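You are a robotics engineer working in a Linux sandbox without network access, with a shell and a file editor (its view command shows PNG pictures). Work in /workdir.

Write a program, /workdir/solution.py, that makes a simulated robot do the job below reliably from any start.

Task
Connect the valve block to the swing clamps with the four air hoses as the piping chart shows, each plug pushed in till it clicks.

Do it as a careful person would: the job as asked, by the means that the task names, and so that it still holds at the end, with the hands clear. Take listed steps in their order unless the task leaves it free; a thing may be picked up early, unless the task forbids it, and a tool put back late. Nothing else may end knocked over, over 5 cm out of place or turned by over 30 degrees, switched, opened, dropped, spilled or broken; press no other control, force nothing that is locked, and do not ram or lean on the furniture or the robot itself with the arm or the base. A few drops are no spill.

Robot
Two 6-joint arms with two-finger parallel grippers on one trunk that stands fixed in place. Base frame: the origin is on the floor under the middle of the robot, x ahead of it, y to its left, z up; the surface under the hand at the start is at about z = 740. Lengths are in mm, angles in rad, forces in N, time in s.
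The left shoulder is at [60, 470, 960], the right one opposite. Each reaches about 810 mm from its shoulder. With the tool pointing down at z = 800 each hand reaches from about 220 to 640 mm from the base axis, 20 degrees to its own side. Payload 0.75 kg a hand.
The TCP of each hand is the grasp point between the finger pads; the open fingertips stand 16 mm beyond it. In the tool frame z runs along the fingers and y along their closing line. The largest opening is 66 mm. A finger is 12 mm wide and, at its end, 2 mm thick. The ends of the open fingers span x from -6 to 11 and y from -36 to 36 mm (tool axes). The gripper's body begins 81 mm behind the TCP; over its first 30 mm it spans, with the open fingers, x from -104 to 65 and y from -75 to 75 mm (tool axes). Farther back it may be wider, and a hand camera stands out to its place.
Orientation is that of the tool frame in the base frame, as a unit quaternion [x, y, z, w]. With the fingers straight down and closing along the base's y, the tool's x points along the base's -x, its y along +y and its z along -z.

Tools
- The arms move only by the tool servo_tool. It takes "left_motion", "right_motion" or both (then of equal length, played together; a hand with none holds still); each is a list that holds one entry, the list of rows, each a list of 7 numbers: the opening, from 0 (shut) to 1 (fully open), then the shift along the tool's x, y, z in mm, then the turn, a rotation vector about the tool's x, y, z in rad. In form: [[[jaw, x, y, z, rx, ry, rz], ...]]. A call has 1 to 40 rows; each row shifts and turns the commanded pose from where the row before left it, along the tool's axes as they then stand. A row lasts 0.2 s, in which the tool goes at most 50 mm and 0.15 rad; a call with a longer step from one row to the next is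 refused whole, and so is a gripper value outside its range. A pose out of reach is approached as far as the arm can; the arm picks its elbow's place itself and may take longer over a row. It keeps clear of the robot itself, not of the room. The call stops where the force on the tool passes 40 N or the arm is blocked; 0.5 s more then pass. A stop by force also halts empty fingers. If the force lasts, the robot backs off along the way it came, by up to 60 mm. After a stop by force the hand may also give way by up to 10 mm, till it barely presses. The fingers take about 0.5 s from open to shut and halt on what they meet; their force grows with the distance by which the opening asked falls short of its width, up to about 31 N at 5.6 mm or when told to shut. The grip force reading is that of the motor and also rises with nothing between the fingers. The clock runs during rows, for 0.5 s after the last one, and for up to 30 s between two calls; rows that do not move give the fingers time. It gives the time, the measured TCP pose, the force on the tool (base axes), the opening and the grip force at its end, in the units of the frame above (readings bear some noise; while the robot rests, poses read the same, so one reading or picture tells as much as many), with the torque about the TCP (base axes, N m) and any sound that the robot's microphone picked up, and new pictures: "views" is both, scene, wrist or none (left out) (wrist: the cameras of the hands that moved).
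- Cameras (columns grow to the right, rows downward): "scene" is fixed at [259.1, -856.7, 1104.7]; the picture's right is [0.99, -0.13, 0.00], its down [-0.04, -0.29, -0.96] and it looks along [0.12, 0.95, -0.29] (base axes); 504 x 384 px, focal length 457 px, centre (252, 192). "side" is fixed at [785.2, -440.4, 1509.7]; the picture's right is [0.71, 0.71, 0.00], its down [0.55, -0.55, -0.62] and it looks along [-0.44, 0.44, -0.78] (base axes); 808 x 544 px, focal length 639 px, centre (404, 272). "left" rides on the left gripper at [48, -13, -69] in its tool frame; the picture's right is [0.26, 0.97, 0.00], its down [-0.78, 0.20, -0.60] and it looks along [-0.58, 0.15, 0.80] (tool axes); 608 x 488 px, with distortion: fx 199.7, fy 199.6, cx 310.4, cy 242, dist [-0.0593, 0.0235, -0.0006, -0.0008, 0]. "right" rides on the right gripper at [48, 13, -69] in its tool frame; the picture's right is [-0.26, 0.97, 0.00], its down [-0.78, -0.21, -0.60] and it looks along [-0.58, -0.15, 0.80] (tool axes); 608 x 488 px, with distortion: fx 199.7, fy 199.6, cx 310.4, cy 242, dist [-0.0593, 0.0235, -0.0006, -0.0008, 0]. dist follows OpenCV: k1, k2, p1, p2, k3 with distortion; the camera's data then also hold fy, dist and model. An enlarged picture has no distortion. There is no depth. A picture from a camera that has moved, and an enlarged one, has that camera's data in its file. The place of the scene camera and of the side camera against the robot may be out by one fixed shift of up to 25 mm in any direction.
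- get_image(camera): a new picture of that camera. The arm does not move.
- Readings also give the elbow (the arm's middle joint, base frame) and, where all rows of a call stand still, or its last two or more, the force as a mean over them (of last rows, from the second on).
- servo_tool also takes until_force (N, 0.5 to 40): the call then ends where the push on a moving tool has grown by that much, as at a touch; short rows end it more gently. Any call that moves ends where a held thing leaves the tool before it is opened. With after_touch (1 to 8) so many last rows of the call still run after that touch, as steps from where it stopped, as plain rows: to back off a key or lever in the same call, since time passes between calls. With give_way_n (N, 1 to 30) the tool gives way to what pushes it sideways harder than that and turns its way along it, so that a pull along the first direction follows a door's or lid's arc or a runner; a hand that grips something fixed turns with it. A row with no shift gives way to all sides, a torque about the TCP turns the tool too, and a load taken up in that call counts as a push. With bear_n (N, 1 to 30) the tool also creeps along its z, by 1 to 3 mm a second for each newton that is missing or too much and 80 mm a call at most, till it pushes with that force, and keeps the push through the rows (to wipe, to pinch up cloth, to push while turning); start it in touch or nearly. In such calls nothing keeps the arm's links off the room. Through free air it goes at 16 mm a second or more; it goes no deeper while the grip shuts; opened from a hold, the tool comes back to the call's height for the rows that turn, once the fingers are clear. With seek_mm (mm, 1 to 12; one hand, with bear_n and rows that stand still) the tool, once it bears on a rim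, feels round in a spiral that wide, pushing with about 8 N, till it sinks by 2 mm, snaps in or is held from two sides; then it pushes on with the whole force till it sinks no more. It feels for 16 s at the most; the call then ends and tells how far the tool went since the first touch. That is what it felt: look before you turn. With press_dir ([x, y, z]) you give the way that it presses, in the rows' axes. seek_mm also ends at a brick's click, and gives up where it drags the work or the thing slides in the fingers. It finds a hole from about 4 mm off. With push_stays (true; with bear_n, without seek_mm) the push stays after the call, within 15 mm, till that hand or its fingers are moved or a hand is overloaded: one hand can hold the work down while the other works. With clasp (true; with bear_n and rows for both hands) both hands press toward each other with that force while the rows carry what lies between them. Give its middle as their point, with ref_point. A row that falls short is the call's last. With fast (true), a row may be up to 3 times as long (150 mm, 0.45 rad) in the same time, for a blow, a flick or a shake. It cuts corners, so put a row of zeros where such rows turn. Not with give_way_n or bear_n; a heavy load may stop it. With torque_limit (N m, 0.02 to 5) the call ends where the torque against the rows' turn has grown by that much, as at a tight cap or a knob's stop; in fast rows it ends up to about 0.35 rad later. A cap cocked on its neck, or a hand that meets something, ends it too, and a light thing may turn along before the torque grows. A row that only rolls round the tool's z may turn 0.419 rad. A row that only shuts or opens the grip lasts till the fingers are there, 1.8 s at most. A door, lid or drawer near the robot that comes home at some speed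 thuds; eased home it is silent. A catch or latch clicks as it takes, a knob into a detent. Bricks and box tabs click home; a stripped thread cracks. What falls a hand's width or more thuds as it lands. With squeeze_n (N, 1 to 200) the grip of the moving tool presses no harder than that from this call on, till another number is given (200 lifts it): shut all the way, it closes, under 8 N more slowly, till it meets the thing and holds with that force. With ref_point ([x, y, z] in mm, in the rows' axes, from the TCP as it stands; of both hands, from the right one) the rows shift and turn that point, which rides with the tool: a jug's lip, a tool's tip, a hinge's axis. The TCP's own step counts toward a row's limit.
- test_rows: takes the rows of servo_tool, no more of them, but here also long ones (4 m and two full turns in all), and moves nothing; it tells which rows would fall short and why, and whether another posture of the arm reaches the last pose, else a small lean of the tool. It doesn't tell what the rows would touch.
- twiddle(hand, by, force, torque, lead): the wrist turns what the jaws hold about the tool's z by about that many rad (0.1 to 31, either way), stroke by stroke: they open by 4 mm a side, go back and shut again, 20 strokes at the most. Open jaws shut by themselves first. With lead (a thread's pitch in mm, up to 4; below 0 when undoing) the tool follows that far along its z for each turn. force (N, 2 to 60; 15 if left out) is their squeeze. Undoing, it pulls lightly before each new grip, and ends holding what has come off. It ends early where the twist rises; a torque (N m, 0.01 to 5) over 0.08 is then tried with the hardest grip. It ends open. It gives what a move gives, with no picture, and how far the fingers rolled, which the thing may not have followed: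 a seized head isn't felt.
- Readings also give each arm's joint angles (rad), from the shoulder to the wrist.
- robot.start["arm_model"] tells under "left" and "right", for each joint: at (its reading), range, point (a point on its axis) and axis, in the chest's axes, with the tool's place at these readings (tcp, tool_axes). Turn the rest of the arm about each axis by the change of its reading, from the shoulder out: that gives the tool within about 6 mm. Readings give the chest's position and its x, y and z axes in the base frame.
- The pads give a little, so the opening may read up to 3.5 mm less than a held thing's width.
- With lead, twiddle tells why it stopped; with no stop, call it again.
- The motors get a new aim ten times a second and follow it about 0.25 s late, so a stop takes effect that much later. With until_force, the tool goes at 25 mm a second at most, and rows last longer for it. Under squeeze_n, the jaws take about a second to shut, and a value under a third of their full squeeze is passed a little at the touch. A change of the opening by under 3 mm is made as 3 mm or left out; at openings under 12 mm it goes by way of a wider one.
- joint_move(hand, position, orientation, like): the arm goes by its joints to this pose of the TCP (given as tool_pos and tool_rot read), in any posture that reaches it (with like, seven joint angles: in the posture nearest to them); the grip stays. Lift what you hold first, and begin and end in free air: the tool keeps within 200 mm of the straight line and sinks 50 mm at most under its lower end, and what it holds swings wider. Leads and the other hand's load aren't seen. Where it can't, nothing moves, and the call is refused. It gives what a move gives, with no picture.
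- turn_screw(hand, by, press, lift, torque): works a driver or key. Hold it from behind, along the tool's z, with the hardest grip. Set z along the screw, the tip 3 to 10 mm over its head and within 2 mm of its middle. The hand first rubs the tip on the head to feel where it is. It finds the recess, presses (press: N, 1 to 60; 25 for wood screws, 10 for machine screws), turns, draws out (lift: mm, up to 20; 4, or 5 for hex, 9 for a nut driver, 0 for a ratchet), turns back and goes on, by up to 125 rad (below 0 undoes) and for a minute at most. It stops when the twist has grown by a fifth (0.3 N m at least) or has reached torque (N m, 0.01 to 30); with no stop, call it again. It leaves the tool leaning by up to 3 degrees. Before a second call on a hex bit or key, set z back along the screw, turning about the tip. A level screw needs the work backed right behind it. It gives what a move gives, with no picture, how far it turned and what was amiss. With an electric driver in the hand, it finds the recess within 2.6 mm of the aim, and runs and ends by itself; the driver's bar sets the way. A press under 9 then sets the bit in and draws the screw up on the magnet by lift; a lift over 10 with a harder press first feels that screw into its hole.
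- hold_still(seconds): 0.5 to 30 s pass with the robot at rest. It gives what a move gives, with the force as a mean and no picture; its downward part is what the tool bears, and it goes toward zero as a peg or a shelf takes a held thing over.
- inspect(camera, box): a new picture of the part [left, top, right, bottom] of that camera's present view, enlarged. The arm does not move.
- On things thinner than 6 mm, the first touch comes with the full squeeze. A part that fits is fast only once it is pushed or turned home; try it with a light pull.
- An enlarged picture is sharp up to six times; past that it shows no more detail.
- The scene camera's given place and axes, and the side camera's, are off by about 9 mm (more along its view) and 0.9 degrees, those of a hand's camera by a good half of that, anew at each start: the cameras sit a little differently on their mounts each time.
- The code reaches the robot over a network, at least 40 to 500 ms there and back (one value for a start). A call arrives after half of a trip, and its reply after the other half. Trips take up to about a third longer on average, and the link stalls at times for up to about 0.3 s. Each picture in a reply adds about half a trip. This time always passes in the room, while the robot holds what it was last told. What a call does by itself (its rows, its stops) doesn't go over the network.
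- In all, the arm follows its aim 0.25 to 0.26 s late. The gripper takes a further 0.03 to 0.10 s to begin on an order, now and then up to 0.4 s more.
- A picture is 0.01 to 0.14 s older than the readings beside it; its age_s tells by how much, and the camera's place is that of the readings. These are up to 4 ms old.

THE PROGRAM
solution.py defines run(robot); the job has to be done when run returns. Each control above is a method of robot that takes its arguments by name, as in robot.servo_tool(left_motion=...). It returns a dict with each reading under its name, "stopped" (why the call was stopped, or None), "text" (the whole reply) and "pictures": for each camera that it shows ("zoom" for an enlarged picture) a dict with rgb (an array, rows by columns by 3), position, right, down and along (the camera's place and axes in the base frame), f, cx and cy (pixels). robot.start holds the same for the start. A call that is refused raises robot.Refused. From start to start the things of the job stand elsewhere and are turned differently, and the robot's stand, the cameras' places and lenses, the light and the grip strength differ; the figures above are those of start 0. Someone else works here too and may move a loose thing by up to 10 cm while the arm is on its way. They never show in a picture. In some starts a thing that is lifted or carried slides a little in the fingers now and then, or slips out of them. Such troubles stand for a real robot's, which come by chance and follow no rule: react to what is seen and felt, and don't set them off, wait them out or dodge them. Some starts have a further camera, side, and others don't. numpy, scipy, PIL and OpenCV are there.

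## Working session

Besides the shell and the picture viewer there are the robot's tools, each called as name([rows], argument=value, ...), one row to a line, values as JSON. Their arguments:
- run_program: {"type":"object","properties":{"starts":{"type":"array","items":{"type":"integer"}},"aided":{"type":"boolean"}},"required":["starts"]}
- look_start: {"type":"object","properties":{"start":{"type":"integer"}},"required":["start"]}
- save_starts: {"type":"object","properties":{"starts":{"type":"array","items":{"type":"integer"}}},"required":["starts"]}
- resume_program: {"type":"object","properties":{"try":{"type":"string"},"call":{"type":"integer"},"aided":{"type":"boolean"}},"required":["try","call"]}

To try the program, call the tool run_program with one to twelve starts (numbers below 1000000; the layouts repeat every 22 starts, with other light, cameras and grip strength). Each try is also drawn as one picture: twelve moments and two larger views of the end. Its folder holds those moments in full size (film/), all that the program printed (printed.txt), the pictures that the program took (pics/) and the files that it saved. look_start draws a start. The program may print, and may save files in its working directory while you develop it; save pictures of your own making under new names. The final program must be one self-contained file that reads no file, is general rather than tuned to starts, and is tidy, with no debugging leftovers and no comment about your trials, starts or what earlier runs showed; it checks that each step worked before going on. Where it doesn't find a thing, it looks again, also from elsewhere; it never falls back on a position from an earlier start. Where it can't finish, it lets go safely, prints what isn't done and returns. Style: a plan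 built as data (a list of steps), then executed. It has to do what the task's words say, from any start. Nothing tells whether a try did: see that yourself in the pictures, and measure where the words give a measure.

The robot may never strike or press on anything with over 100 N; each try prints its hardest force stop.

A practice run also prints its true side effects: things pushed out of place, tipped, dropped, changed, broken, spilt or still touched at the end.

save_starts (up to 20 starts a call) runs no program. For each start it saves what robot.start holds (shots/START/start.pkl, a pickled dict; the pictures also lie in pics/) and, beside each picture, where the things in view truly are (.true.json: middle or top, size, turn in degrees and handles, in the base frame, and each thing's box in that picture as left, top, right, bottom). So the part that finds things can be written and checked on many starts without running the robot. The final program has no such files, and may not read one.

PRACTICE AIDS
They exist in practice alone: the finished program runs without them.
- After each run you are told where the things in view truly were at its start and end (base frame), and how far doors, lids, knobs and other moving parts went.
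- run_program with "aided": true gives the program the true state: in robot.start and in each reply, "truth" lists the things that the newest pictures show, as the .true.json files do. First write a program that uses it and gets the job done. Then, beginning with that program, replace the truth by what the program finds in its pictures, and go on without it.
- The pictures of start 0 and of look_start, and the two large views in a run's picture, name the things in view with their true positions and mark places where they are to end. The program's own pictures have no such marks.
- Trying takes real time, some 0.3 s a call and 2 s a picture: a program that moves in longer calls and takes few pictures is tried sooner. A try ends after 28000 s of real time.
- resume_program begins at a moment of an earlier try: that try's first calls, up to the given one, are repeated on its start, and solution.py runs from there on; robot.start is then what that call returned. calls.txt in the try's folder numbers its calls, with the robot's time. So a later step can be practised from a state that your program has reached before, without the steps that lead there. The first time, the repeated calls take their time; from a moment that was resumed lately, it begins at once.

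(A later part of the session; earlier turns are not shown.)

```bash
cd /workdir; cat dev/src/b_vision.py
```

```text
# ---------------------------------------------------------------- pictures

class View:
    """An enlarged picture with its camera's pose; the bare table has brightness 1 in it."""

    def __init__(self, picture, pos, rot, white):
        self.pos, self.rot, self.focal = pos, rot, picture["f"]
        self.centre = np.array([picture["cx"], picture["cy"]]) - 0.5
        self.image = cv2.GaussianBlur(picture["rgb"].astype(np.float32), (0, 0), 0.8) / np.float32(white)
        self.hidden = np.zeros(self.image.shape[:2], np.uint8)

    def project(self, points):
        local = (points - self.pos) @ self.rot
        return local[..., :2] / np.maximum(local[..., 2:], 1e-3) * self.focal + self.centre

    def rays(self, pixels):
        flat = (pixels - self.centre) / self.focal
        return unit(np.concatenate([flat, np.ones_like(flat[..., :1])], -1) @ self.rot.T)

    def hide(self, points):
        """Mark what lies behind the convex body with these corners."""
        corners = np.clip(self.project(points), -2e4, 2e4).astype(np.int32)
        cv2.fillConvexPoly(self.hidden, cv2.convexHull(corners), 1)

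    def shows(self, pixels):
        return sample(1 - self.hidden, pixels) > 0


def sample(image, pixels):
    """The image's values at an array of pixel positions, zero outside it."""
    maps = np.clip(pixels, -1e4, 1e4).astype(np.float32).reshape(len(pixels), -1, 2)
    values = cv2.remap(image, maps[..., 0], maps[..., 1], cv2.INTER_LINEAR)
    return values.reshape(pixels.shape[:-1] + image.shape[2:])


def paints(image):
    """Soft masks: anything from brass to yellow, then each of COLOURS."""
    hue, saturation, value = cv2.split(cv2.cvtColor(image + np.float32(0.03), cv2.COLOR_RGB2HSV))
    painted = ramp(saturation, 0.25, 0.42) * ramp(value, 0.15, 0.25)

    def band(a, b, c, d):
        return ramp(hue, a, b) * ramp(hue, d, c)

    masks = [band(18, 26, 62, 72), ramp(np.abs(hue - 180), 158, 166), band(39, 45, 62, 72),
             band(85, 100, 165, 180), band(195, 205, 240, 255)]
    return (np.dstack(masks) * painted[..., None]).astype(np.float32)


# An outline is an array with a row for each sample of an edge: its point, its tangent, the
# outward direction, the change of colour outward (zeros: any change) and a weight.
BRIGHTER, OFF_BRASS, NONE = (3, 3, 3), (-6, -4, 10), (0, 0, 0)


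def straight_edge(a, b, count, outward=NONE, change=NONE, weight=1.0):
    points = a + np.outer((np.arange(count) + 0.5) / count, b - a)
    return np.c_[points, np.tile([*unit(b - a), *outward, *change, weight], (count, 1))]


def round_edge(x, radius, change=NONE):
    outward = about(X, np.linspace(0, 2 * np.pi, 60, endpoint=False)) @ Y
    return np.c_[x * X + radius * outward, np.cross(X, outward), outward, np.tile([*change, 1], (60, 1))]


def finger_corners(opening, side, length):
    """The corners of a finger's end and of its section so far behind, from the fingertip point."""
    end = np.array([[5, opening / 2 + 1.3, 0], [5, opening / 2, 0], [-5, opening / 2, 0]])
    behind = end[[0, 2]] + length * np.array([[0.24, 0.35, -1], [-0.15, 0, -1]])
    return np.vstack([behind[0], end, behind[1]]) * [1, side, 1]


def finger_outline(opening):
    edges = []
    for side in (-1, 1):
        a, b, c, d, e = finger_corners(opening, side, 14)
        edges += [straight_edge(a, b, 16, X, BRIGHTER), straight_edge(b, c, 2, X, BRIGHTER),
                  straight_edge(c, d, 14, -side * Y, BRIGHTER), straight_edge(d, e, 12, -side * Y, BRIGHTER, 0.5)]
    return np.vstack(edges)


def plug_outline(eye):
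    """The hexagon's edges that face the eye. The origin is its shoulder; x runs to the nipple."""
    corners = HEX_RADIUS * about(X, np.arange(6) * np.pi / 3) @ Y
    facing = unit(corners + np.roll(corners, -1, 0)) @ eye > 7.0
    back, edges = -HEX_LENGTH * X, []
    for k, (a, b) in enumerate(zip(corners, np.roll(corners, -1, 0))):
        if facing[k] and facing[k - 1]:
            edges.append(straight_edge(a + back, a, 20, weight=0.5))
        elif facing[k] or facing[k - 1]:
            edges.append(straight_edge(a + back, a, 20, a, OFF_BRASS))
        if facing[k]:
            edges += [straight_edge(a, b, 8, X, OFF_BRASS), straight_edge(a + back, b + back, 6, weight=0.7)]
    return np.vstack(edges)


def port_outline(eye):
    """A port's bore, its face and the bevel behind that. The origin is the mouth; x runs inward."""
    bevel = round_edge(1.2, COLLAR_RADIUS)
    return np.vstack([round_edge(-0.2, BORE_RADIUS, BRIGHTER), round_edge(0, FACE_RADIUS),
                      bevel[bevel[:, 6:9] @ unit(eye * [0, 1, 1]) > 0.3]])


Fit = namedtuple("Fit", "pos rot support share")


def fit_outline(view, outline, pos, rot, doubt, reaches, start=None):
    """Shift and turn a part until its outline lies on the picture's edges.

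    outline(eye) gives the part's edges, pos and rot its expected pose, doubt the spread of that
    pose in the part's own axes, and reaches how many pixels each round searches across an edge.
    """
    doubt, state = np.asarray(doubt, float), np.zeros(6)
    if start is not None:
        state = np.r_[(start[0] - pos) @ rot, rotvec_of(rot.T @ start[1])] / doubt

    def pose(s):
        return pos + rot @ (s * doubt)[:3], rot @ turn((s * doubt)[3:])

    def drawn(points, s):
        origin, axes = pose(s)
        return view.project(points @ axes.T + origin)

    for reach in reaches:
        origin, axes = pose(state)
        edges = outline((view.pos - origin) @ axes)
        points, change = edges[:, :3], edges[:, 9:12]
        pixels = drawn(points, state)
        along = unit(drawn(points + 0.1 * edges[:, 3:6], state) - pixels)
        across = along[:, ::-1] * [-1, 1]
        across[((drawn(points + 0.1 * edges[:, 6:9], state) - pixels) * across).sum(1) < 0] *= -1
        offsets = np.arange(-reach - 1, reach + 2)
        patch = lattice(np.arange(-reach - 2, reach + 3), np.arange(-2, 3))
        profile = sample(view.image, pixels[:, None, None] + patch[..., :1] * across[:, None, None]
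                         + patch[..., 1:] * along[:, None, None]).mean(2)
        slope = profile[:, 2:] - profile[:, :-2]
        slope = np.where(change.any(1)[:, None], np.einsum("ijk,ik->ij", slope, change), 10 * norm(slope))
        peak = 1 + np.argmax((slope * np.exp(-0.35 * (offsets / reach) ** 2))[:, 1:-1], 1)
        before, top, after = (slope[np.arange(len(peak)), peak + k] for k in (-1, 0, 1))
        fine = np.clip(0.5 * (before - after) / np.minimum(before - 2 * top + after, -1e-9), -0.5, 0.5)
        found = pixels + (offsets[peak] + fine)[:, None] * across
        weight = edges[:, 12] * view.shows(pixels)
        trust = weight * np.clip(top, 0, 1) * (top >= np.maximum(before, after))

        def misses(s):
            return ((drawn(points, s) - found) * across).sum(1)

        for tightening in (2.0, 2.8, 3.6, 4.4):
            miss, scale = misses(state), max(1.0, reach / tightening)
            slopes = np.stack([(misses(state + 0.01 * e) - miss) / 0.01 for e in np.eye(6)], 1)
            weighted = slopes.T * trust / (scale + miss ** 2 / scale) ** 2
            state = state - np.linalg.solve(weighted @ slopes + np.eye(6), weighted @ miss + state)
    support = trust[np.abs(misses(state)) < 1.5].sum()
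    return Fit(*pose(state), support, support / max(weight.sum(), 1.0))


def find_fingers(view, opening):
    """Where the open fingers lie in a view that is given in the hand's own axes."""
    edges = finger_outline(opening)
    across = np.arange(-18, 18.1, 1.2)
    shifts = lattice(across, across, np.arange(-24, 24.1, 1.5)).reshape(-1, 3) @ view.rot.T
    points, outward = shifts[:, None] + edges[::3, :3], edges[::3, 6:9]
    light = np.minimum(view.image.mean(2), 0.7)
    contrast = sample(light, view.project(points + outward)) - sample(light, view.project(points - outward))
    return fit_outline(view, lambda eye: edges, np.zeros(3), np.eye(3), [8, 8, 8, 0.01, 0.005, 0.01],
                       [6, 4, 4, 3], start=(shifts[np.argmax(contrast.mean(1))], np.eye(3)))


def find_bores(view, low, high, height, step=1.0):
    """Dark bores in bright collars that face the robot, as rows of x, y, z and contrast."""
    points = lattice(np.arange(low[0], high[0], step), np.arange(low[1], high[1], step), [height])[:, :, 0]
    light = np.log(view.image.mean(2) + 0.05)
    pixels = view.project(points)
    sideways, upward = view.project(points + Y) - pixels, view.project(points + Z) - pixels

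    def ring(radius, count):
        return np.array([sample(light, pixels + radius * (np.cos(a) * sideways + np.sin(a) * upward))
                         for a in np.arange(count) * 2 * np.pi / count])

    bore, collar = ring(2.2, 6), ring(6.6, 10)
    contrast = (collar.min(0) - bore.max(0)) * view.shows(pixels)
    centring = ((collar.mean(0) - ring(3.2, 8).mean(0)) * (contrast > 0.25)).astype(np.float32)
    peaks = (centring > 0) & (centring == cv2.dilate(centring, np.ones((int(25 / step) | 1,) * 2)))
    return np.c_[points[peaks], contrast[peaks]]


def find_plug(view, pos, rot):
    """The pose of a held plug that is expected about here; it may have rolled or slid."""
    fits = []
    for slid in (0, -6, 6):
        for roll, widest in ((0, 3), (0, 0), (20, 0), (40, 0)):
            fits.append(fit_outline(view, plug_outline, pos + slid * rot[:, 0], rot @ about(X, np.radians(roll)),
                                    [5, 3, 3, 0.3, 0.15, 0.1], [30, 20, 12, 8, 6, 4, 3, 3][widest:]))
        best = max(fits, key=lambda fit: fit.support)
        if best.share > 0.75:
            break
    drawn(view, plug_outline, best) #DBG
    return best


def find_port(view, expected, axes):
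    """The mouth of the port that is expected about here; None if it isn't seen."""
    bores = find_bores(view, expected[:2] - 17, expected[:2] + 17, expected[2], 0.5)
    bore, spread = bores[bores[:, 3].argmax(), :3] if len(bores) else expected, [4, 4, 0.1, 1e-4, 0.03, 0.03]
    bore = fit_outline(view, lambda eye: round_edge(0, 4.5, BRIGHTER), bore, axes, spread, [12, 8, 5, 3]).pos
    fits = [fit_outline(view, port_outline, bore + depth * unit(view.pos - bore), axes, [3, 3, 3, *spread[3:]], [5, 4, 3, 3])
            for depth in (-6, -3, 0, 3, 6)]
    best = max(fits, key=lambda fit: fit.support)
    drawn(view, port_outline, best) #DBG
    return best if best.support > 35 and best.share > 0.5 else None


def bare_nipple(view, shoulder):
    """The gap between a plug's shoulder and its port, from where the brass nut behind the port's collar begins."""
    depths, top = np.arange(7, 32, 0.25), COLLAR_RADIUS * unit((view.pos - shoulder) * [0, 1, 1])
    points = shoulder + np.multiply.outer(depths, X)[:, None] + about(X, np.linspace(-0.5, 0.5, 9)) @ top
    brass = paints(sample(view.image, view.project(points)))[..., 0].mean(1) > 0.5
    return depths[brass.argmax() if brass.any() else -1] - COLLAR_LENGTH


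def name_bores(bores):
    """Tell by their spacing which of the bores is which port."""
    offsets, best, named = np.array(list(PORTS.values())), 0.0, {}
    bores = bores[np.argsort(-bores[:, 1])]
    for a, b in itertools.combinations(bores[:, :2], 2):
        for i, j in itertools.combinations(offsets, 2):
            along = (b - a) / (j - i)
            if 0.8 < along[1] < 1.25 and abs(along[0]) < 0.45:
                gaps = norm((a + np.outer(offsets - i, along))[:, None] - bores[:, :2])
                score = ramp(gaps.min(1), 12, 2).sum() - abs(along[1] - 1)
                if score > best:
                    best = score
                    named = {name: bores[gap.argmin(), :3] for name, gap in zip(PORTS, gaps) if gap.min() < 10}
    return named if len(named) >= 4 else {}


Find = namedtuple("Find", "pos heading colour score")  # of a plug, pos is its hexagon's middle


class TopView:
    """The paints of a view, laid out on a level plane at a pixel to the mm."""

    def __init__(self, view, middle, half):
        self.points = middle + lattice(np.arange(-half[0], half[0]), np.arange(-half[1], half[1]), [0])[:, :, 0]
        pixels = view.project(self.points)
        masks = paints(sample(view.image, pixels))
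        self.masks = cv2.blur(np.dstack([masks, masks.max(2)]), (2, 2), anchor=(0, 0))
        self.shown = view.shows(pixels)

    def scan(self, seeds, parts, rate, headings, least, apart):
        """Lay a pattern of parts on each seed at each heading and keep the finds that rate best.

        rate takes each part's mean masks and gives a score for each of COLOURS.
        """
        seeds = np.argwhere(seeds & self.shown)
        if not len(seeds):
            return []
        scores = []
        for axes in about(Z, np.radians(headings))[:, :2, :2]:
            places = (seeds[:, None] - 0.5 + part.reshape(-1, 2) @ axes.T for part in parts)
            scores.append(rate(*(sample(self.masks, place[..., ::-1]).mean(1) for place in places)))
        scores, finds = np.stack(scores, 1), []
        for i in np.argsort(-scores.max((1, 2))):
            pos, (heading, colour) = self.points[tuple(seeds[i])], divmod(scores[i].argmax(), len(COLOURS))
            if scores[i].max() > least and all(norm(pos - find.pos) > apart for find in finds):
                finds.append(Find(pos, wrapped(headings[heading]), COLOURS[colour], scores[i].max()))
        return finds

    def plugs(self, step=2):
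        """Brass bodies with a bare nipple ahead and a coloured boot behind, the clearest first."""
        def rate(body, flanks, nipple, boot):
            shape = body[:, 0] ** 2 * (1 - 0.8 * flanks[:, 0]) * (1 - nipple[:, 0]) * (1 - 0.6 * nipple[:, 5])
            return shape[:, None] * boot[:, 1:5]

        seeds = np.zeros_like(self.shown)
        seeds[::step, ::step] = cv2.blur(self.masks[..., 0], (11, 11))[::step, ::step] > 0.55
        parts = [lattice([-10, -6, -2, 2, 6, 10], [-5.5, -2, 2, 5.5]), lattice([-8, -4, 0, 4, 8], [-10.5, 10.5]),
                 lattice([14.5, 17, 20, 23, 26], [-5, -2, 2, 5]), lattice([-14.5, -17, -19.5], [-2.5, 0, 2.5])]
        return self.scan(seeds, parts, rate, np.arange(0, 360, 4), 0.25, 15)

    def hose(self, colour):
        """Places where a hose runs straight with room for a finger on each side, the freest first."""
        def rate(core, flanks, zone):
            free = ramp(flanks[:, 5:], 0.35, 0) * ramp(zone[:, 5:] - zone[:, 1:5], 0.15, 0.03)
            return core[:, 1:5] * free * [colour == other for other in COLOURS]

        parts = [lattice(np.arange(-9, 10, 3), across) for across in ([-1.5, 1.5], [-12, -9, -6, 6, 9, 12], np.arange(-12, 13, 3))]
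        return self.scan(self.masks[..., 1 + COLOURS.index(colour)] > 0.8, parts, rate, np.arange(0, 180, 6), 0.4, 8)

    def clutter(self, pos):
        """The share of the table round a point that hoses and plugs cover."""
        near = (norm(self.points[..., :2] - pos[:2]) < 32) & self.shown
        return (self.masks[near, 5].sum() + 20) / (near.sum() + 200)


def glyph(ink):
    """A character's ink, cut to its box, scaled to a square and made ready for comparing."""
    x, y, width, height = cv2.boundingRect(ink)
    square = cv2.resize(ink[y:y + height, x:x + width].astype(np.float32), (24, 24), interpolation=cv2.INTER_AREA)
    square = cv2.GaussianBlur(square, (0, 0), 1.5).ravel()
    return unit(square - square.mean() + 1e-6)


def read_labels(crops, names):
    """Share the names out among pictures of ringed characters; None unless the reading is clear."""
    samples = []
    for crop in crops:
        dark = crop < (np.percentile(crop, 3) + np.percentile(crop, 80)) / 2
        dark &= norm(lattice(*[np.linspace(-1, 1, len(crop))] * 2)) < 0.66
        count, labels, stats, _ = cv2.connectedComponentsWithStats(dark.astype(np.uint8))
        if count < 2:
            return None
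        samples.append(glyph((labels == 1 + stats[1:, cv2.CC_STAT_AREA].argmax()).astype(np.uint8)))
    printed = [[glyph(cv2.putText(np.zeros((120, 120), np.uint8), name, (15, 100), font, 3, 1, 10)) for name in names]
               for font in (cv2.FONT_HERSHEY_SIMPLEX, cv2.FONT_HERSHEY_COMPLEX)]
    likeness = np.einsum("ik,fjk->fij", samples, printed).max(0)
    ranked = sorted(itertools.permutations(range(4)), key=lambda order: -likeness[range(4), order].sum())
    best, second = (likeness[range(4), order] for order in ranked[:2])
    return [names[i] for i in ranked[0]] if best.min() > 0.4 and best.sum() - second.sum() > 0.2 else None


def read_chart(view, beyond):
    """The chart's rows as (valve port, colour, clamp port), or None. It stands past x = beyond."""
    rays = view.rays(lattice(*map(np.arange, view.hidden.shape))[..., ::-1])
    behind = view.pos[2] + rays[..., 2] / np.maximum(rays[..., 0], 1e-6) * (beyond - view.pos[0]) > TABLE
    bars = []
    for colour, mask in zip(COLOURS, np.moveaxis(paints(view.image)[..., 1:], -1, 0)):
        count, labels, stats, _ = cv2.connectedComponentsWithStats(((mask > 0.5) & behind).astype(np.uint8))
        lines = []
        for label in 1 + np.flatnonzero(stats[1:, cv2.CC_STAT_AREA] > 150):
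            pixels = np.argwhere(labels == label)[:, ::-1]
            _, spread, (along, _) = np.linalg.svd(pixels - pixels.mean(0), full_matrices=False)
            if spread[0] > 8 * spread[1] and abs(along[0]) > 0.7:
                run = (pixels - pixels.mean(0)) @ along * np.sign(along[0])
                lines.append((spread[0], pixels[run < run.min() + 3].mean(0), pixels[run > run.max() - 3].mean(0)))
        if not lines:
            return None
        bars.append((colour, *max(lines, key=lambda line: line[0])[1:]))
    bars.sort(key=lambda bar: bar[1][1] + bar[2][1])
    ends = lattice(np.arange(4.0), [0, CHART_BAR])[..., ::-1]
    warp, _ = cv2.findHomography(ends.reshape(-1, 2), np.array([bar[1:] for bar in bars]).reshape(-1, 2))
    if warp is None:
        return None
    patch = lattice(*[np.linspace(-0.5, 0.5, 80)] * 2)[..., ::-1]
    sides = []
    for side, names in enumerate((VALVE_PORTS, CLAMP_PORTS)):
        centres = ends[:, side] + [CHART_RING * (2 * side - 1), 0]
        sides.append(read_labels([sample(view.image, cv2.perspectiveTransform(patch + centre, warp)).mean(2)
                                  for centre in centres], names))
    return list(zip(sides[0], [bar[0] for bar in bars], sides[1])) if all(sides) else None
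```

```bash
cd /workdir; cat dev/src/c_arm.py dev/src/d_plan.py
```

```text
# ---------------------------------------------------------------- the arms

class Arm:
    """One arm with its hand and camera. Its poses are corrected for the joints' zero errors."""

    def __init__(self, robot, side):
        self.robot, self.side, self.sign = robot, side, 1 if side == "left" else -1
        model = robot.start["arm_model"][side]
        shoulder, elbow, wrist = np.array(model["point"])[[1, 3, 5]]
        self.shoulder = shoulder + robot.start["chest position"]
        self.upper, self.fore = norm(elbow - shoulder), norm(wrist - elbow)
        self.hand = norm(model["tcp"] - wrist) * Z + FINGERTIP
        self.zero_error, self.lead, self.load = np.zeros(6), np.zeros(6), np.zeros(6)
        self.heading, self.jaw, self.clicks = 180.0 * self.sign, FULL_OPENING, 0
        self.take(robot.start)
        self.command = self.read_pose
        self.lens = robot.start["pictures"][side]
        pos, rot = self.read_pose
        self.mount = ((self.lens["position"] - pos) @ rot,
                      turn(rotvec_of(rot.T @ np.c_[self.lens["right"], self.lens["down"], self.lens["along"]])))
        self.white = np.ones(3)

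    def joints(self, pos, rot):
        """Swing, dip, elbow bend and the three wrist angles that give a fingertip pose."""
        reach = pos - rot @ self.hand - self.shoulder
        span, swing = norm(reach), np.arctan2(reach[..., 1], reach[..., 0])
        bend = np.arccos(np.clip((span ** 2 - self.upper ** 2 - self.fore ** 2) / (2 * self.upper * self.fore), -1, 1))
        dip = -np.arcsin(reach[..., 2] / span) - np.arctan2(np.sin(bend), self.upper / self.fore + np.cos(bend))
        wrist = np.swapaxes(about(Z, swing) @ about(Y, dip + bend + np.pi / 2), -1, -2) @ rot
        return np.stack([swing, dip, bend, np.arctan2(wrist[..., 1, 2], wrist[..., 0, 2]),
                         np.arccos(np.clip(wrist[..., 2, 2], -1, 1)), np.arctan2(wrist[..., 2, 1], -wrist[..., 2, 0])], -1)

    def pose(self, joints):
        swing, dip, bend, twist, tilt, spin = np.moveaxis(joints, -1, 0)
        upper = about(Z, swing) @ about(Y, dip + np.pi / 2)
        fore = upper @ about(Y, bend)
        rot = fore @ about(Z, twist) @ about(Y, tilt) @ about(Z, spin)
        return self.shoulder + self.upper * upper[..., 2] + self.fore * fore[..., 2] + rot @ self.hand, rot

    def readings_for(self, path):
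        return self.joints(path[:, :3], attitude(path)) - self.zero_error

    def joint_room(self, path):
        """How far, in rad, the joints stay from their limits along a path; below 0 it can't be done."""
        joints = self.readings_for(path)
        if np.abs(np.diff(joints, axis=0)).max(initial=0) > 0.9:
            return -1.0
        return np.minimum(joints - JOINT_LOW, JOINT_HIGH - joints).min()

    def take(self, reply):
        rot = Rotation.from_quat(reply[self.side + "_tool_rot"]).as_matrix()
        self.read_pose = (reply[self.side + "_tool_pos"] + rot @ FINGERTIP, rot)
        self.reading = self.joints(*self.read_pose)
        self.opening, self.force = reply[self.side + "_grip_width"], np.array(reply[self.side + "_ft_force"])
        self.locate()

    def locate(self):
        self.pos, self.rot = self.pose(self.reading + self.zero_error)
        self.stance = stance_of(self.pos, self.rot, self.heading)

    def rows_through(self, poses, step, swing=0.145):
        """servo_tool rows that take the commanded pose through these fingertip poses."""
        rows, (pos, rot) = [], self.command
        tcp = pos - rot @ FINGERTIP
        for pos, goal in poses:
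            shift, rotation = pos - goal @ FINGERTIP - tcp, rotvec_of(rot.T @ goal)
            count = int(max(norm(shift) / step, norm(rotation) / swing)) + 1
            for _ in range(count):
                rows.append([self.jaw / FULL_OPENING, *(shift @ rot / count).tolist(), *(rotation / count).tolist()])
                rot = rot @ turn(rotation / count)
            tcp = tcp + shift
        return rows

    def can_follow(self, stances):
        """Whether the arm can go through these stances, by its joints and by the robot's own test."""
        stances = [self.stance, *stances]
        if self.joint_room(trace(stances)) < min(0.0, self.joint_room(self.stance[None])) - 0.03:
            return False
        path = trace(stances, 150.0, 20.0)[:40]
        rows = self.rows_through(map(self.pose, self.readings_for(path)), 1000.0, 3.0)
        try:
            return "every row is in reach" in self.robot.test_rows(**{self.side + "_motion": [rows]})
        except self.robot.Refused:
            return False

    def start_afresh(self):
        """Take it that the robot now holds the pose that the hand has got to."""
        self.command, self.lead, self.load = self.read_pose, np.zeros(6), np.zeros(6)

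    def play(self, rows):
        """Run the rows and rest for a moment. Tells whether they ran to their end."""
        rows = rows + [[self.jaw / FULL_OPENING] + [0.0] * 6]
        for first in range(0, len(rows), 40):
            try:
                reply = self.robot.servo_tool(**{self.side + "_motion": [rows[first:first + 40]]})
            except self.robot.Refused:
                reply = None
            else:
                self.take(reply)
                self.clicks += any(sound in str(reply.get("heard")) for sound in ("snap", "click"))
            if reply is None or reply["stopped"]:
                self.start_afresh()
                return False
        return True

    def move(self, *stances, step=40.0, force=NONE, learn=1.0):
        """Go through the stances, allowing for the joints' sag and play, and end pushing with force.

        learn is the share of the remaining error that is put down to sag; 0 where the hand touches.
        """
        path = trace([self.stance, *stances], max(step, 10.0))
        goals = self.readings_for(path)
        slack = np.clip((self.joints(*self.command) - self.reading - self.lead - self.load) / JOINT_PLAY, -1, 1)
        pos, _ = self.pose(goals[-1] + np.vstack([np.zeros(6), 1e-4 * np.eye(6)]))
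        self.load = (pos[1:] - pos[0]) / 1e-4 @ np.asarray(force) / JOINT_STIFFNESS
        commands, moved = [], np.zeros(6)
        for goal, travel in zip(goals, np.diff(goals, axis=0, prepend=[self.reading])):
            share = ramp(np.abs(travel), 0, 1e-3)
            slack, moved = slack + share * (np.sign(travel) - slack), np.maximum(moved, share)
            commands.append(self.pose(goal + self.lead + self.load + slack * JOINT_PLAY))
        rows = self.rows_through(commands, step + 9 * (step > 9))
        self.command, self.heading = commands[-1], path[-1, 3]
        if not self.play(rows):
            return False
        asked, felt = np.cross(self.pos - self.shoulder, [force, -self.force])[:, 2]
        gave_up = abs(asked) > SWING_TORQUE / 2 and felt / asked < 0.4
        if gave_up or norm(self.pos - path[-1, :3]) > 25:
            note('   !! afresh', gave_up, self.stance - path[-1]) #DBG
            self.start_afresh()
            return False
        self.lead += learn * moved * np.clip(goals[-1] - self.reading, -0.03, 0.03)
        return True

    def bearable(self, force):
        """This force, turned along the arm as far as needed to spare the weak swing joint; its x stays."""
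        lever = self.pos - self.shoulder
        torque = np.cross(lever, force)[2]
        return force - (torque - np.clip(torque, -SWING_TORQUE, SWING_TORQUE)) / lever[0] * Y

    def go(self, *stances, **options):
        if not self.move(*stances, **options):
            raise Setback(f"the {self.side} arm was stopped on its way")

    def grip(self, opening):
        self.jaw = opening
        self.play([[opening / FULL_OPENING] + [0.0] * 6] * 2)

    def look(self, points):
        """An enlarged picture of the part of the hand camera's view in which these points lie."""
        pos, rot = self.pos + self.rot @ self.mount[0], self.rot @ self.mount[1]
        local = (np.reshape(points, (-1, 3)) - pos) @ rot
        flat = local[:, :2] / np.maximum(local[:, 2:], 0.4 * norm(local)[:, None])
        radius = norm(flat)[:, None] ** 2
        flat = flat * (1 + radius * np.polyval(self.lens["dist"][1::-1], np.minimum(radius, 2.5)))
        size = np.array(self.lens["rgb"].shape[1::-1])
        pixels = np.clip(flat * self.lens["f"] + [self.lens["cx"], self.lens["cy"]], 0, size)
        half = size / 2 * max(1 / 6, *np.ptp(pixels, axis=0) / size)
        middle = np.clip((pixels.min(0) + pixels.max(0)) / 2, half, size - half)
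        reply = self.robot.inspect(camera=self.side, box=np.r_[middle - half, middle + half].round().astype(int).tolist())
        view = View(reply["pictures"]["zoom"], pos, rot, self.white)
        for side in (-1, 1):
            corners = finger_corners(self.opening - 0.6, side, 40) + 0.3 * unit([1, 0, 1])
            view.hide(np.vstack([corners, corners[0] - 20 * X]) @ self.rot.T + self.pos)
        return view

    def calibrate_camera(self):
        """Measure the table's colour and the camera's place from a picture of the open fingers."""
        self.white = np.ones(3)
        view = self.look(self.pos + lattice([-25, 50], [-55, 55], [0]).reshape(-1, 3) @ self.rot.T)
        lit = view.image.reshape(-1, 3)
        self.white = np.median(lit[lit.mean(1) > 0.6 * np.percentile(lit.mean(1), 85)], 0)
        view.image /= np.float32(self.white)
        view.hidden[:] = 0
        view.pos, view.rot = self.mount
        fit = find_fingers(view, self.opening)
        if fit.share > 0.7:
            self.mount = ((view.pos - fit.pos) @ fit.rot, fit.rot.T @ view.rot)
        return fit.share
# ---------------------------------------------------------------- where the hands can go

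HAND_POINTS = np.vstack([lattice(*spans).reshape(-1, 3) for spans in (
    ((-5, 5), (-13, 13), (0,)), ((-7, 8), (-18, 18), (-12, -24)), ((-10, 13), (-25, 25), (-40, -60, -80)),
    ((-24, 23), (-77, -40, 40, 77), (-97, -151)), ((25, 50, 75), (-36, 0, 36), (-78, -120)),
    ((-106, -60), (-27, 27), (-124, -147, -170)), ((-45, 45), (-45, 45), (-240,)))])
HOLD = np.array([-3.0, 0.0, -4.5])  # the fingertip point, from the middle of a held plug's hexagon
HOVERS, STAND_OFFS = (70.0, 28.0, 10.0), (45.0, 22.0, 8.0)
HALF_IN = 9.5  # how deep a nipple goes before the latch resists
BOOT = 15.0  # how far behind the usual hold the fingers close on the hose's boot
HOSE_CURVE = np.array([(-20, 0), (-45, 0), (-70, 0), (-100, 10), (-130, 40), (-150, 85), (-155, 140)])  # from a port, y inward

Grasp = namedtuple("Grasp", "heading pitch roll")
Transfer = namedtuple("Transfer", "cost arm hold grasp route")


def holding(pos, grasp, above=0.0):
    """The stance that holds the plug or hose at this point, or hovers above it."""
    axes = about(Z, np.radians(grasp.heading)) @ about(X, np.radians(grasp.roll))
    return np.r_[pos + axes @ (HOLD + above * Z), grasp]


def side_of(port):
    """1 for the valve block's ports on the left, -1 for the clamps' on the right."""
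    return 1 if port in VALVE_PORTS else -1


def cheapest(options):
    """Of tuples that begin with a cost, the possible ones in order."""
    return sorted((option for option in options if option[0] < np.inf), key=lambda option: option[0])


class PortRow:
    """The row of ports and what stands round it."""

    def __init__(self, origin, yaw=0.0):
        self.origin, self.heading, self.axes = origin, np.degrees(yaw), about(Z, yaw)
        self.plugged = set()

    def point(self, offset):
        return self.origin + np.asarray(offset, float) @ self.axes.T

    def offset(self, points):
        return (points - self.origin) @ self.axes

    def port(self, name, gap=0.0):
        return self.point([-gap, PORTS[name], 0])

    def clearance(self, path):
        """The least room between the hand and the fixed things along a path."""
        points = path[:, None, :3] + np.einsum("nij,kj->nki", attitude(path), HAND_POINTS)
        sleeves = [[(-40 * (name in self.plugged), y - 9, -9), (22, y + 9, 9)] for name, y in PORTS.items()]
        low, high = np.moveaxis(np.vstack([OBSTACLES, sleeves])[:, :, None, None], 1, 0)
        offsets = self.offset(points)
        return min(np.maximum(low - offsets, offsets - high).max(-1).min(), (points - STAND).max(-1).min())

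    def cover(self, port, pos):
        """How likely a hose in this port is to lie over a point."""
        curve = HOSE_CURVE * [1, -side_of(port)] + [0, PORTS[port]]
        return ramp(norm(curve - self.offset(pos)[:2]).min(), 55, 28)

    def strain(self, arm, stances):
        """A cost for how near a path comes to the joints' limits and to things; inf if it can't be done."""
        path = np.vstack([stances[0], trace(stances, 25.0)])
        room = arm.joint_room(path)
        clearance = self.clearance(path) if room > 0 else 0.0
        return np.inf if clearance <= 2 else 8 * ramp(room, 0.25, 0) ** 2 + 3 * ramp(clearance, 8, 2)

    def lifted(self, stance):
        """How a hand takes a plug off the table: a little up, out from under the ports, and then higher."""
        depth = self.offset(stance[:3])[0]
        return [shifted(stance, self.axes @ [min(0.0, limit - depth), 0, rise])
                for limit, rise in ((np.inf, 12), (-60, 25), (-100, 75))]

    def grasps(self, arm, find, pitch, rolls=(0, 10, -10, 20, -20)):
        """The ways in which an arm can take something off the table at this pitch, the best first."""
        options = []
        for roll in rolls:
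            grasp = Grasp(wrapped(find.heading - 130 * arm.sign) + 130 * arm.sign, pitch, roll)
            stance = holding(find.pos, grasp)
            cost = self.strain(arm, [holding(find.pos, grasp, HOVERS[0]), stance, *self.lifted(stance)])
            options.append((cost + 1.5 * (roll / 10) ** 2, grasp))
        return cheapest(options)

    def approaches(self, arm, port, pitch):
        """The ways in which an arm can push a plug into a port at this pitch, the best first."""
        options, lever = [], abs(self.port(port)[1] - arm.shoulder[1])
        for roll in range(-40, 41, 10):
            before, home = (holding(self.port(port, gap + HEX_LENGTH / 2), Grasp(self.heading, pitch, roll))
                            for gap in (STAND_OFFS[0] + NIPPLE_LENGTH, -2))
            cost = self.strain(arm, [before, home]) + (roll / 25) ** 2 + 4 * ramp(lever, 420, 620)
            options.append((cost, [shifted(before, 30 * Z - 20 * X), before, home]))
        return cheapest(options)

    def transfers(self, arms, plug, port):
        """The ways in which one arm can take a plug from the table to a port, the best first."""
        options = []
        for arm, pitch in itertools.product(arms, (20, 25, 30, 35, 40)):
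            for (pick_cost, grasp), (push_cost, approach) in itertools.product(
                    self.grasps(arm, plug, pitch)[:2], self.approaches(arm, port, pitch)[:2]):
                route = [*self.lifted(holding(plug.pos, grasp)), *approach]
                cost = pick_cost + push_cost + ((pitch - 31) / 7) ** 2 + self.strain(arm, route[2:4]) / 4
                if abs(grasp.heading - self.heading) < 200:
                    options.append(Transfer(cost, arm, plug, grasp, route))
        return cheapest(options)

    def places(self, arms, plug, port, top, anchor):
        """Better places for a plug to lie, as (cost, shift, turn). anchor is its hose's other port, if plugged."""
        pushes = [(arm, options[0][0]) for arm in arms if (options := self.approaches(arm, port, 30))]
        ideal = self.point([-130, 100 if port in VALVE_PORTS else -440, 0])
        options = []
        for x, y in itertools.product((-190, -150, -110, -70), self.offset(plug.pos)[1] + np.arange(-160, 161, 40)):
            shift = (self.point([x, y, 0]) - plug.pos) * [1, 1, 0]
            if norm(shift) < 35 or not -580 < y < 200 or anchor and norm(plug.pos + shift - self.port(anchor)) > HOSE_SPAN:
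                continue
            effort = (norm(shift) / 70 + 25 * top.clutter(plug.pos + shift)
                      + 6 * max(self.cover(name, plug.pos + shift) for name in PORTS if name != port))
            for swing in (0, -35, 35, -70, 70):
                moved = plug._replace(pos=plug.pos + 0.85 * shift, heading=plug.heading + 0.75 * swing)
                costs = [push + cost for arm, push in pushes for cost, grasp in self.grasps(arm, moved, 30, [0])
                         if abs(grasp.heading - self.heading) < 200]
                options.append((min([*costs, 20 + norm(moved.pos - ideal) / 15]) + effort + (swing / 50) ** 2, shift, swing))
        return cheapest(options)

    def drags(self, arms, holds, plug, places):
        """The ways in which one arm can bring a plug to one of the places, held itself or by its hose."""
        options = []
        for arm in arms:
            starts = []
            for hold, flip, pitch in itertools.product(holds, (0, 180), (0, 20, 40)):
                for slant in (0,) if hold is plug else (0, -35, 35):
                    turned = hold._replace(heading=hold.heading + flip + slant)
                    effort = norm(hold.pos - plug.pos) / 12 + 8 * (1 - hold.score) + abs(pitch - 15) / 20 + abs(slant) / 15
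                    starts += [(cost + effort, hold, grasp) for cost, grasp in self.grasps(arm, turned, pitch, (0, 14, -14))]
            for cost, hold, grasp in cheapest(starts)[:8]:
                for place_cost, shift, swing in places:
                    end = holding(plug.pos + shift + about(Z, np.radians(swing)) @ (hold.pos - plug.pos),
                                  grasp._replace(heading=grasp.heading + swing), 3)
                    route = [*self.lifted(holding(hold.pos, grasp))[:2], shifted(end, 20 * Z), end]
                    strain = self.strain(arm, [*route, shifted(end, 60 * Z)])
                    if strain < np.inf:
                        options.append(Transfer(cost + place_cost + strain / 2, arm, hold, grasp, route))
                        break
        return cheapest(options)

    def pressings(self, arms, port):
        """The ways in which an arm can get behind a plug that sits in a port, the best first."""
        boot = Find(self.port(port, NIPPLE_LENGTH - HALF_IN + HEX_LENGTH / 2 + BOOT), self.heading, None, 1.0)
        return cheapest(Transfer(cost, arm, boot, Grasp(*approach[-1][3:]), approach[-1:])
                        for arm, pitch in itertools.product(arms, (30, 25))
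                        for cost, approach in self.approaches(arm, port, pitch)[:2])

    def hindrance(self, port, plugs):
        """How much a hose in this port would be in the way of the loose plugs that are still to come."""
        covered = sum(self.cover(port, plug.pos) for name, plug in plugs.items() if name != port)
        return covered - 0.3 * ramp(self.offset(plugs[port].pos)[0], -70, -10)


def adjust(arms, sightings, origin):
    """Find the joints' zero errors and the port row that best explain where the bores were seen."""
    def misses(state):
        errors, axis = dict(zip(arms, state[:12].reshape(2, 6))), about(Z, state[15]) @ Y
        parts = [state[:12] / np.tile(JOINT_DOUBT, 2), [state[14] - TABLE - PORT_HEIGHT, state[15] / 0.005]]
        for arm, reading, names, rays in sightings:
            pos, rot = arm.pose(reading + errors[arm])
            ports = state[12:15] + np.outer([PORTS[name] for name in names], axis)
            parts += [np.cross((ports - pos) @ rot - arm.mount[0], rays).ravel() / 0.7, (pos - arm.pose(reading)[0]) / 12]
        return np.concatenate(parts)

    state = least_squares(misses, np.r_[np.zeros(12), origin, 0], loss="soft_l1", x_scale=[0.01] * 12 + [1, 1, 1, 0.01]).x
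    for arm, error in zip(arms, state[:12].reshape(2, 6)):
        arm.zero_error = error
        arm.locate()
    return PortRow(state[12:15], state[15])
```

```bash
cd /workdir; cat dev/src/e_insert.py; cat dev/shim.py; cat dev/ed.py
```

```text
# ---------------------------------------------------------------- plugging in

PLUG_WIDTHS, BOOT_WIDTHS, HOSE_WIDTHS = (11.0, 15.8), (7.5, 11.0), (1.5, 7.5)
AIM_OFFSET = 1.0 * Z
SEARCH_PATTERN = [(0, 0), (0, 0), (0, 1.8), (0, -1.8), (1.8, 0), (-1.8, 0), (0, 3.2), (0, -3.2)]
# Under a steady push the plug is rocked free: by forces along y and z, and by tilts toward y and z
ROCKING = [(0, -1, 0, 0), (0, 4, 0, 0), (0, 0, 0, 3), (0, 0, 0, -3), (0, 6, 0, 0), (0, -3, 0, 0), (0, 0, 3, 0),
           (0, 0, -3, 0), (4, 0, 0, 0), (-4, 0, 0, 0)]


class Insertion:
    """Steers a plug into a port by the hand's camera, and pushes it home."""

    def __init__(self, arm, row, port, nominal, behind=0.0):
        self.arm, self.port, self.nominal = arm, port, nominal
        self.bore, self.axes = row.port(port), row.axes
        rot = attitude(np.r_[0, 0, 0, 0, nominal[4], 0]).T
        self.held = Fit(rot @ ((HEX_LENGTH / 2 + behind) * X - HOLD), rot, 0, 0)

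    def nipple(self):
        """The nipple's tip in the hand's axes."""
        return self.held.pos + NIPPLE_LENGTH * self.held.rot[:, 0]

    def tip(self):
        """The nipple's tip from the port's mouth; x is its depth."""
        return (self.arm.pos + self.arm.rot @ self.nipple() - self.bore) @ self.axes

    def steer(self, tip, force=NONE, tilt=(0, 0), **options):
        """Bring the tip to this place, with the plug in line with the port. Tells whether the arm ran freely."""
        rot = attitude(self.nominal)
        rot = turn(np.cross(rot @ self.held.rot[:, 0], unit(self.axes @ [1, *np.radians(tilt)]))) @ rot
        stance = stance_of(self.bore + self.axes @ tip - rot @ self.nipple(), rot, self.nominal[3])
        free = self.arm.move(stance, force=self.arm.bearable(self.axes @ force), **options)
        note(' steer', np.array(tip), force, tilt, self.tip(), self.arm.clicks, free, self.arm.force) #DBG
        if self.arm.opening < BOOT_WIDTHS[0]:
            raise Setback("the plug has slipped out of the fingers")
        return free

    def measure(self):
        """Find the plug in the fingers, and the port, in one picture."""
        arm = self.arm
        pos, rot = arm.pos + arm.rot @ self.held.pos, arm.rot @ self.held.rot
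        tag('insert') #DBG
        view = arm.look(np.vstack([box_around(pos - 10 * rot[:, 0], 17), box_around(self.bore, 14)]))
        plug, port = find_plug(view, pos, rot), find_port(view, self.bore - AIM_OFFSET, self.axes)
        if plug.share < 0.4:
            raise Setback("the plug sits askew in the fingers")
        self.held = plug._replace(pos=(plug.pos - arm.pos) @ arm.rot, rot=arm.rot.T @ plug.rot)
        held = self.held; note('held', held.pos, 'pitch %.1f yaw %.1f' % (np.degrees(np.arctan2(held.rot[2, 0], held.rot[0, 0])), np.degrees(held.rot[1, 0])), 'share %.2f' % held.share, 'w', arm.opening, self.tip()) #DBG
        note('bore', port and port.pos, port and port.pos + AIM_OFFSET - self.bore, port and 'share %.2f' % port.share) #DBG
        if port:
            self.bore = port.pos + AIM_OFFSET

    def enter(self):
        """Home in on the bore and feel the nipple into it."""
        self.measure()
        for gap in STAND_OFFS[1:]:
            self.steer(-gap * X, step=gap / 2)
            self.measure()
        for miss in SEARCH_PATTERN:
            self.steer(-6 * X, step=3, learn=0.5)
            self.measure()
            for depth in (-3.5, -1):
                self.steer([depth, *miss], step=2, learn=0.3)
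            for depth, force in ((2.5, 3), (5, 7)):
                self.steer([depth, *miss], force * X, step=2, learn=0)
            note('in 5', self.tip()) #DBG
            if self.tip()[0] > 3:
                self.steer(self.tip() + X, 13 * X - Z, step=8, learn=0)
            if self.tip()[0] > HALF_IN - 3:
                return
            self.steer([-4, *self.tip()[1:]], step=4, learn=0)
        self.steer(-20 * X, step=6, learn=0)
        raise Setback(f"the plug does not find its way into port {self.port}")

    def push(self, rising, steady, slipping=np.inf):
        """Push with the rising forces, rock the plug under the steady ones, and tell whether it has clicked home.

        Past the depth given as slipping, only the fingers move.
        """
        clicks = self.arm.clicks
        for force, (y, z, *tilt) in [*itertools.product(rising, ROCKING[:1]), *itertools.product(steady, ROCKING)]:
            free = self.steer(self.tip() + X, (force, y, z), tilt, step=8, learn=0)
            note('push', (force, y, z, *tilt)) #DBG
            if self.arm.clicks > clicks or not free or self.tip()[0] > slipping:
                break
        self.steer(self.tip(), 2 * X, step=8, learn=0)
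        return self.arm.clicks > clicks and self.holds()

    def holds(self):
        """Try the plug with a light pull, and press it to its stop again."""
        depth = self.tip()[0]
        self.steer(self.tip() - X, -2 * X, step=5, learn=0)
        drawn_out = depth - self.tip()[0]
        self.steer(self.tip() + X, 15 * X, step=5, learn=0)
        self.steer(self.tip(), 2 * X, step=5, learn=0)
        note('pull %.1f' % drawn_out) #DBG
        tag('seated'); self.arm.look(box_around(self.bore - 10 * X, 20)) #DBG
        return drawn_out < 2.5

    def push_by_hexagon(self):
        """Tells whether the plug is home; else it sits half in the port and takes more force than the grip gives."""
        return self.push([18], [20, 21.5], NIPPLE_LENGTH + 1)

    def get_behind(self):
        """Close the fingers behind the hexagon of the plug in the port, where they can't slip. False if there is none."""
        shoulder = self.axes[:, 0] * (HALF_IN - NIPPLE_LENGTH) - AIM_OFFSET
        for above in (28, 12, 0):
            self.steer((HALF_IN - 2) * X + above * about(X, np.radians(self.nominal[5])) @ Z, step=8, learn=0.7)
            tag('behind') #DBG
            plug = find_plug(self.arm.look(box_around(self.bore - 18 * X, 26)), self.bore + shoulder, self.axes)
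            note('behind', plug.pos - shoulder - self.bore, 'share %.2f' % plug.share) #DBG
            if plug.share < 0.5:
                return False
            self.bore = plug.pos - shoulder
        self.steer((HALF_IN - 2) * X, step=3, learn=0.5)
        self.arm.grip(0.0)
        note('width', self.arm.opening) #DBG
        return True

    def push_from_behind(self):
        return self.push([10, 18], [22, 25])


# ======== development shim
import pickle, time, traceback
np.set_printoptions(precision=1, suppress=True, linewidth=220, legacy='1.25')
REPLIES=open('replies.txt','w'); LOG=[]; TAG=['']; DBG=open('dbg.txt','w'); CLOCK=[0,0]
def tag(t): TAG[0]=t
def note(*a): snapshot(); print('[%d c%d p%d]'%(CLOCK[0],CLOCK[1],len(LOG)-1),*a,file=DBG,flush=True)
def drawn(view,outline,fit):
    e=outline((view.pos-fit.pos)@fit.rot); LOG[view.n].setdefault('marks',[]).append(view.project(e[:,:3]@fit.rot.T+fit.pos))
_look=Arm.look
def _look2(self,points):
    v=_look(self,points)
    pic=dict(self.robot.last['pictures']['zoom']); pic['rgb']=cv2.imencode('.jpg',pic['rgb'],[1,97,cv2.IMWRITE_JPEG_SAMPLING_FACTOR,cv2.IMWRITE_JPEG_SAMPLING_FACTOR_444])[1]
    v.n=len(LOG)
    LOG.append(dict(tag=TAG[0],side=self.side,pic=pic,pos=v.pos,rot=v.rot,white=self.white,reading=self.reading,zero=self.zero_error.copy(),mount=self.mount,opening=self.opening,hand=(self.pos,self.rot),call=CLOCK[1]))
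    return v
Arm.look=_look2
class Spy:
    def __init__(s,r): s.r=r; s.start=r.start; s.Refused=r.Refused
    def __getattr__(s,n):
        def f(**k):
            s.last=d=getattr(s.r,n)(**k); CLOCK[0]=d.get('t',CLOCK[0]) or CLOCK[0]; CLOCK[1]+=1
            print('c%d'%CLOCK[1],n,d.get('text','').replace('\n',' | '),file=REPLIES,flush=True)
            if d.get('stopped') or d.get('heard'): note('   !!',d.get('stopped'),d.get('heard'))
            if n=='test_rows' and 'every row is in reach' not in d: note('   test:',d['text'][:230].replace('\n',' '))
            return d
        return f
JOB=[]; STATES={}; RESUME=None
import copy
def snapshot():
    if JOB:
        j=JOB[0]
        STATES[CLOCK[1]]=copy.deepcopy(dict(arms=[{k:v for k,v in vars(a).items() if k not in('robot','lens')} for a in j.arms],row=j.row and vars(j.row),parked=[a in j.parked for a in j.arms],
            rest={k:v for k,v in vars(j).items() if k not in("arms","row","parked") and not callable(v)}))
_init=Job.__init__
def _init2(self,robot):
    JOB.append(self)
    if not RESUME: return _init(self,robot)
    st=pickle.load(open('/workdir/runs/%s/states.pkl'%RESUME[0],'rb')); robot.start=st['start']; _init(self,robot); s=st[RESUME[1]]; CLOCK[1]=RESUME[1]
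    for a,d in zip(self.arms,s['arms']): vars(a).update(d)
    self.row=PortRow(np.zeros(3)); vars(self.row).update(s['row']); self.parked={a for a,p in zip(self.arms,s['parked']) if p}; vars(self).update(s['rest'])
    self.measure_cameras=self.find_ports=self.study_chart=lambda:None
Job.__init__=_init2
EXPERIMENT=None; T0=time.time()
_run=run
def run(robot):
    spy=Spy(robot)
    try: EXPERIMENT(Job(spy)) if EXPERIMENT else _run(spy)
    except Exception: note(traceback.format_exc()); raise
    finally:
        note('cpu',time.process_time(),'wall',time.time()-T0)
        pickle.dump(LOG,open('log.pkl','wb')); STATES['start']=dict(spy.start); pickle.dump(STATES,open('states.pkl','wb'))
A,B,C,D,I,F=['/workdir/dev/src/'+n+'.py' for n in ('a_head','b_vision','c_arm','d_plan','e_insert','f_job')]
def sub(f,a,b):
    s=open(f).read(); assert s.count(a)==1,(f,a,s.count(a)); open(f,'w').write(s.replace(a,b))
def between(f,a,b,new):
    s=open(f).read(); assert s.count(a)==1,(f,a,s.count(a)); i=s.index(a); j=s.index(b,i+1) if b else len(s); open(f,'w').write(s[:i]+new+s[j:])
```

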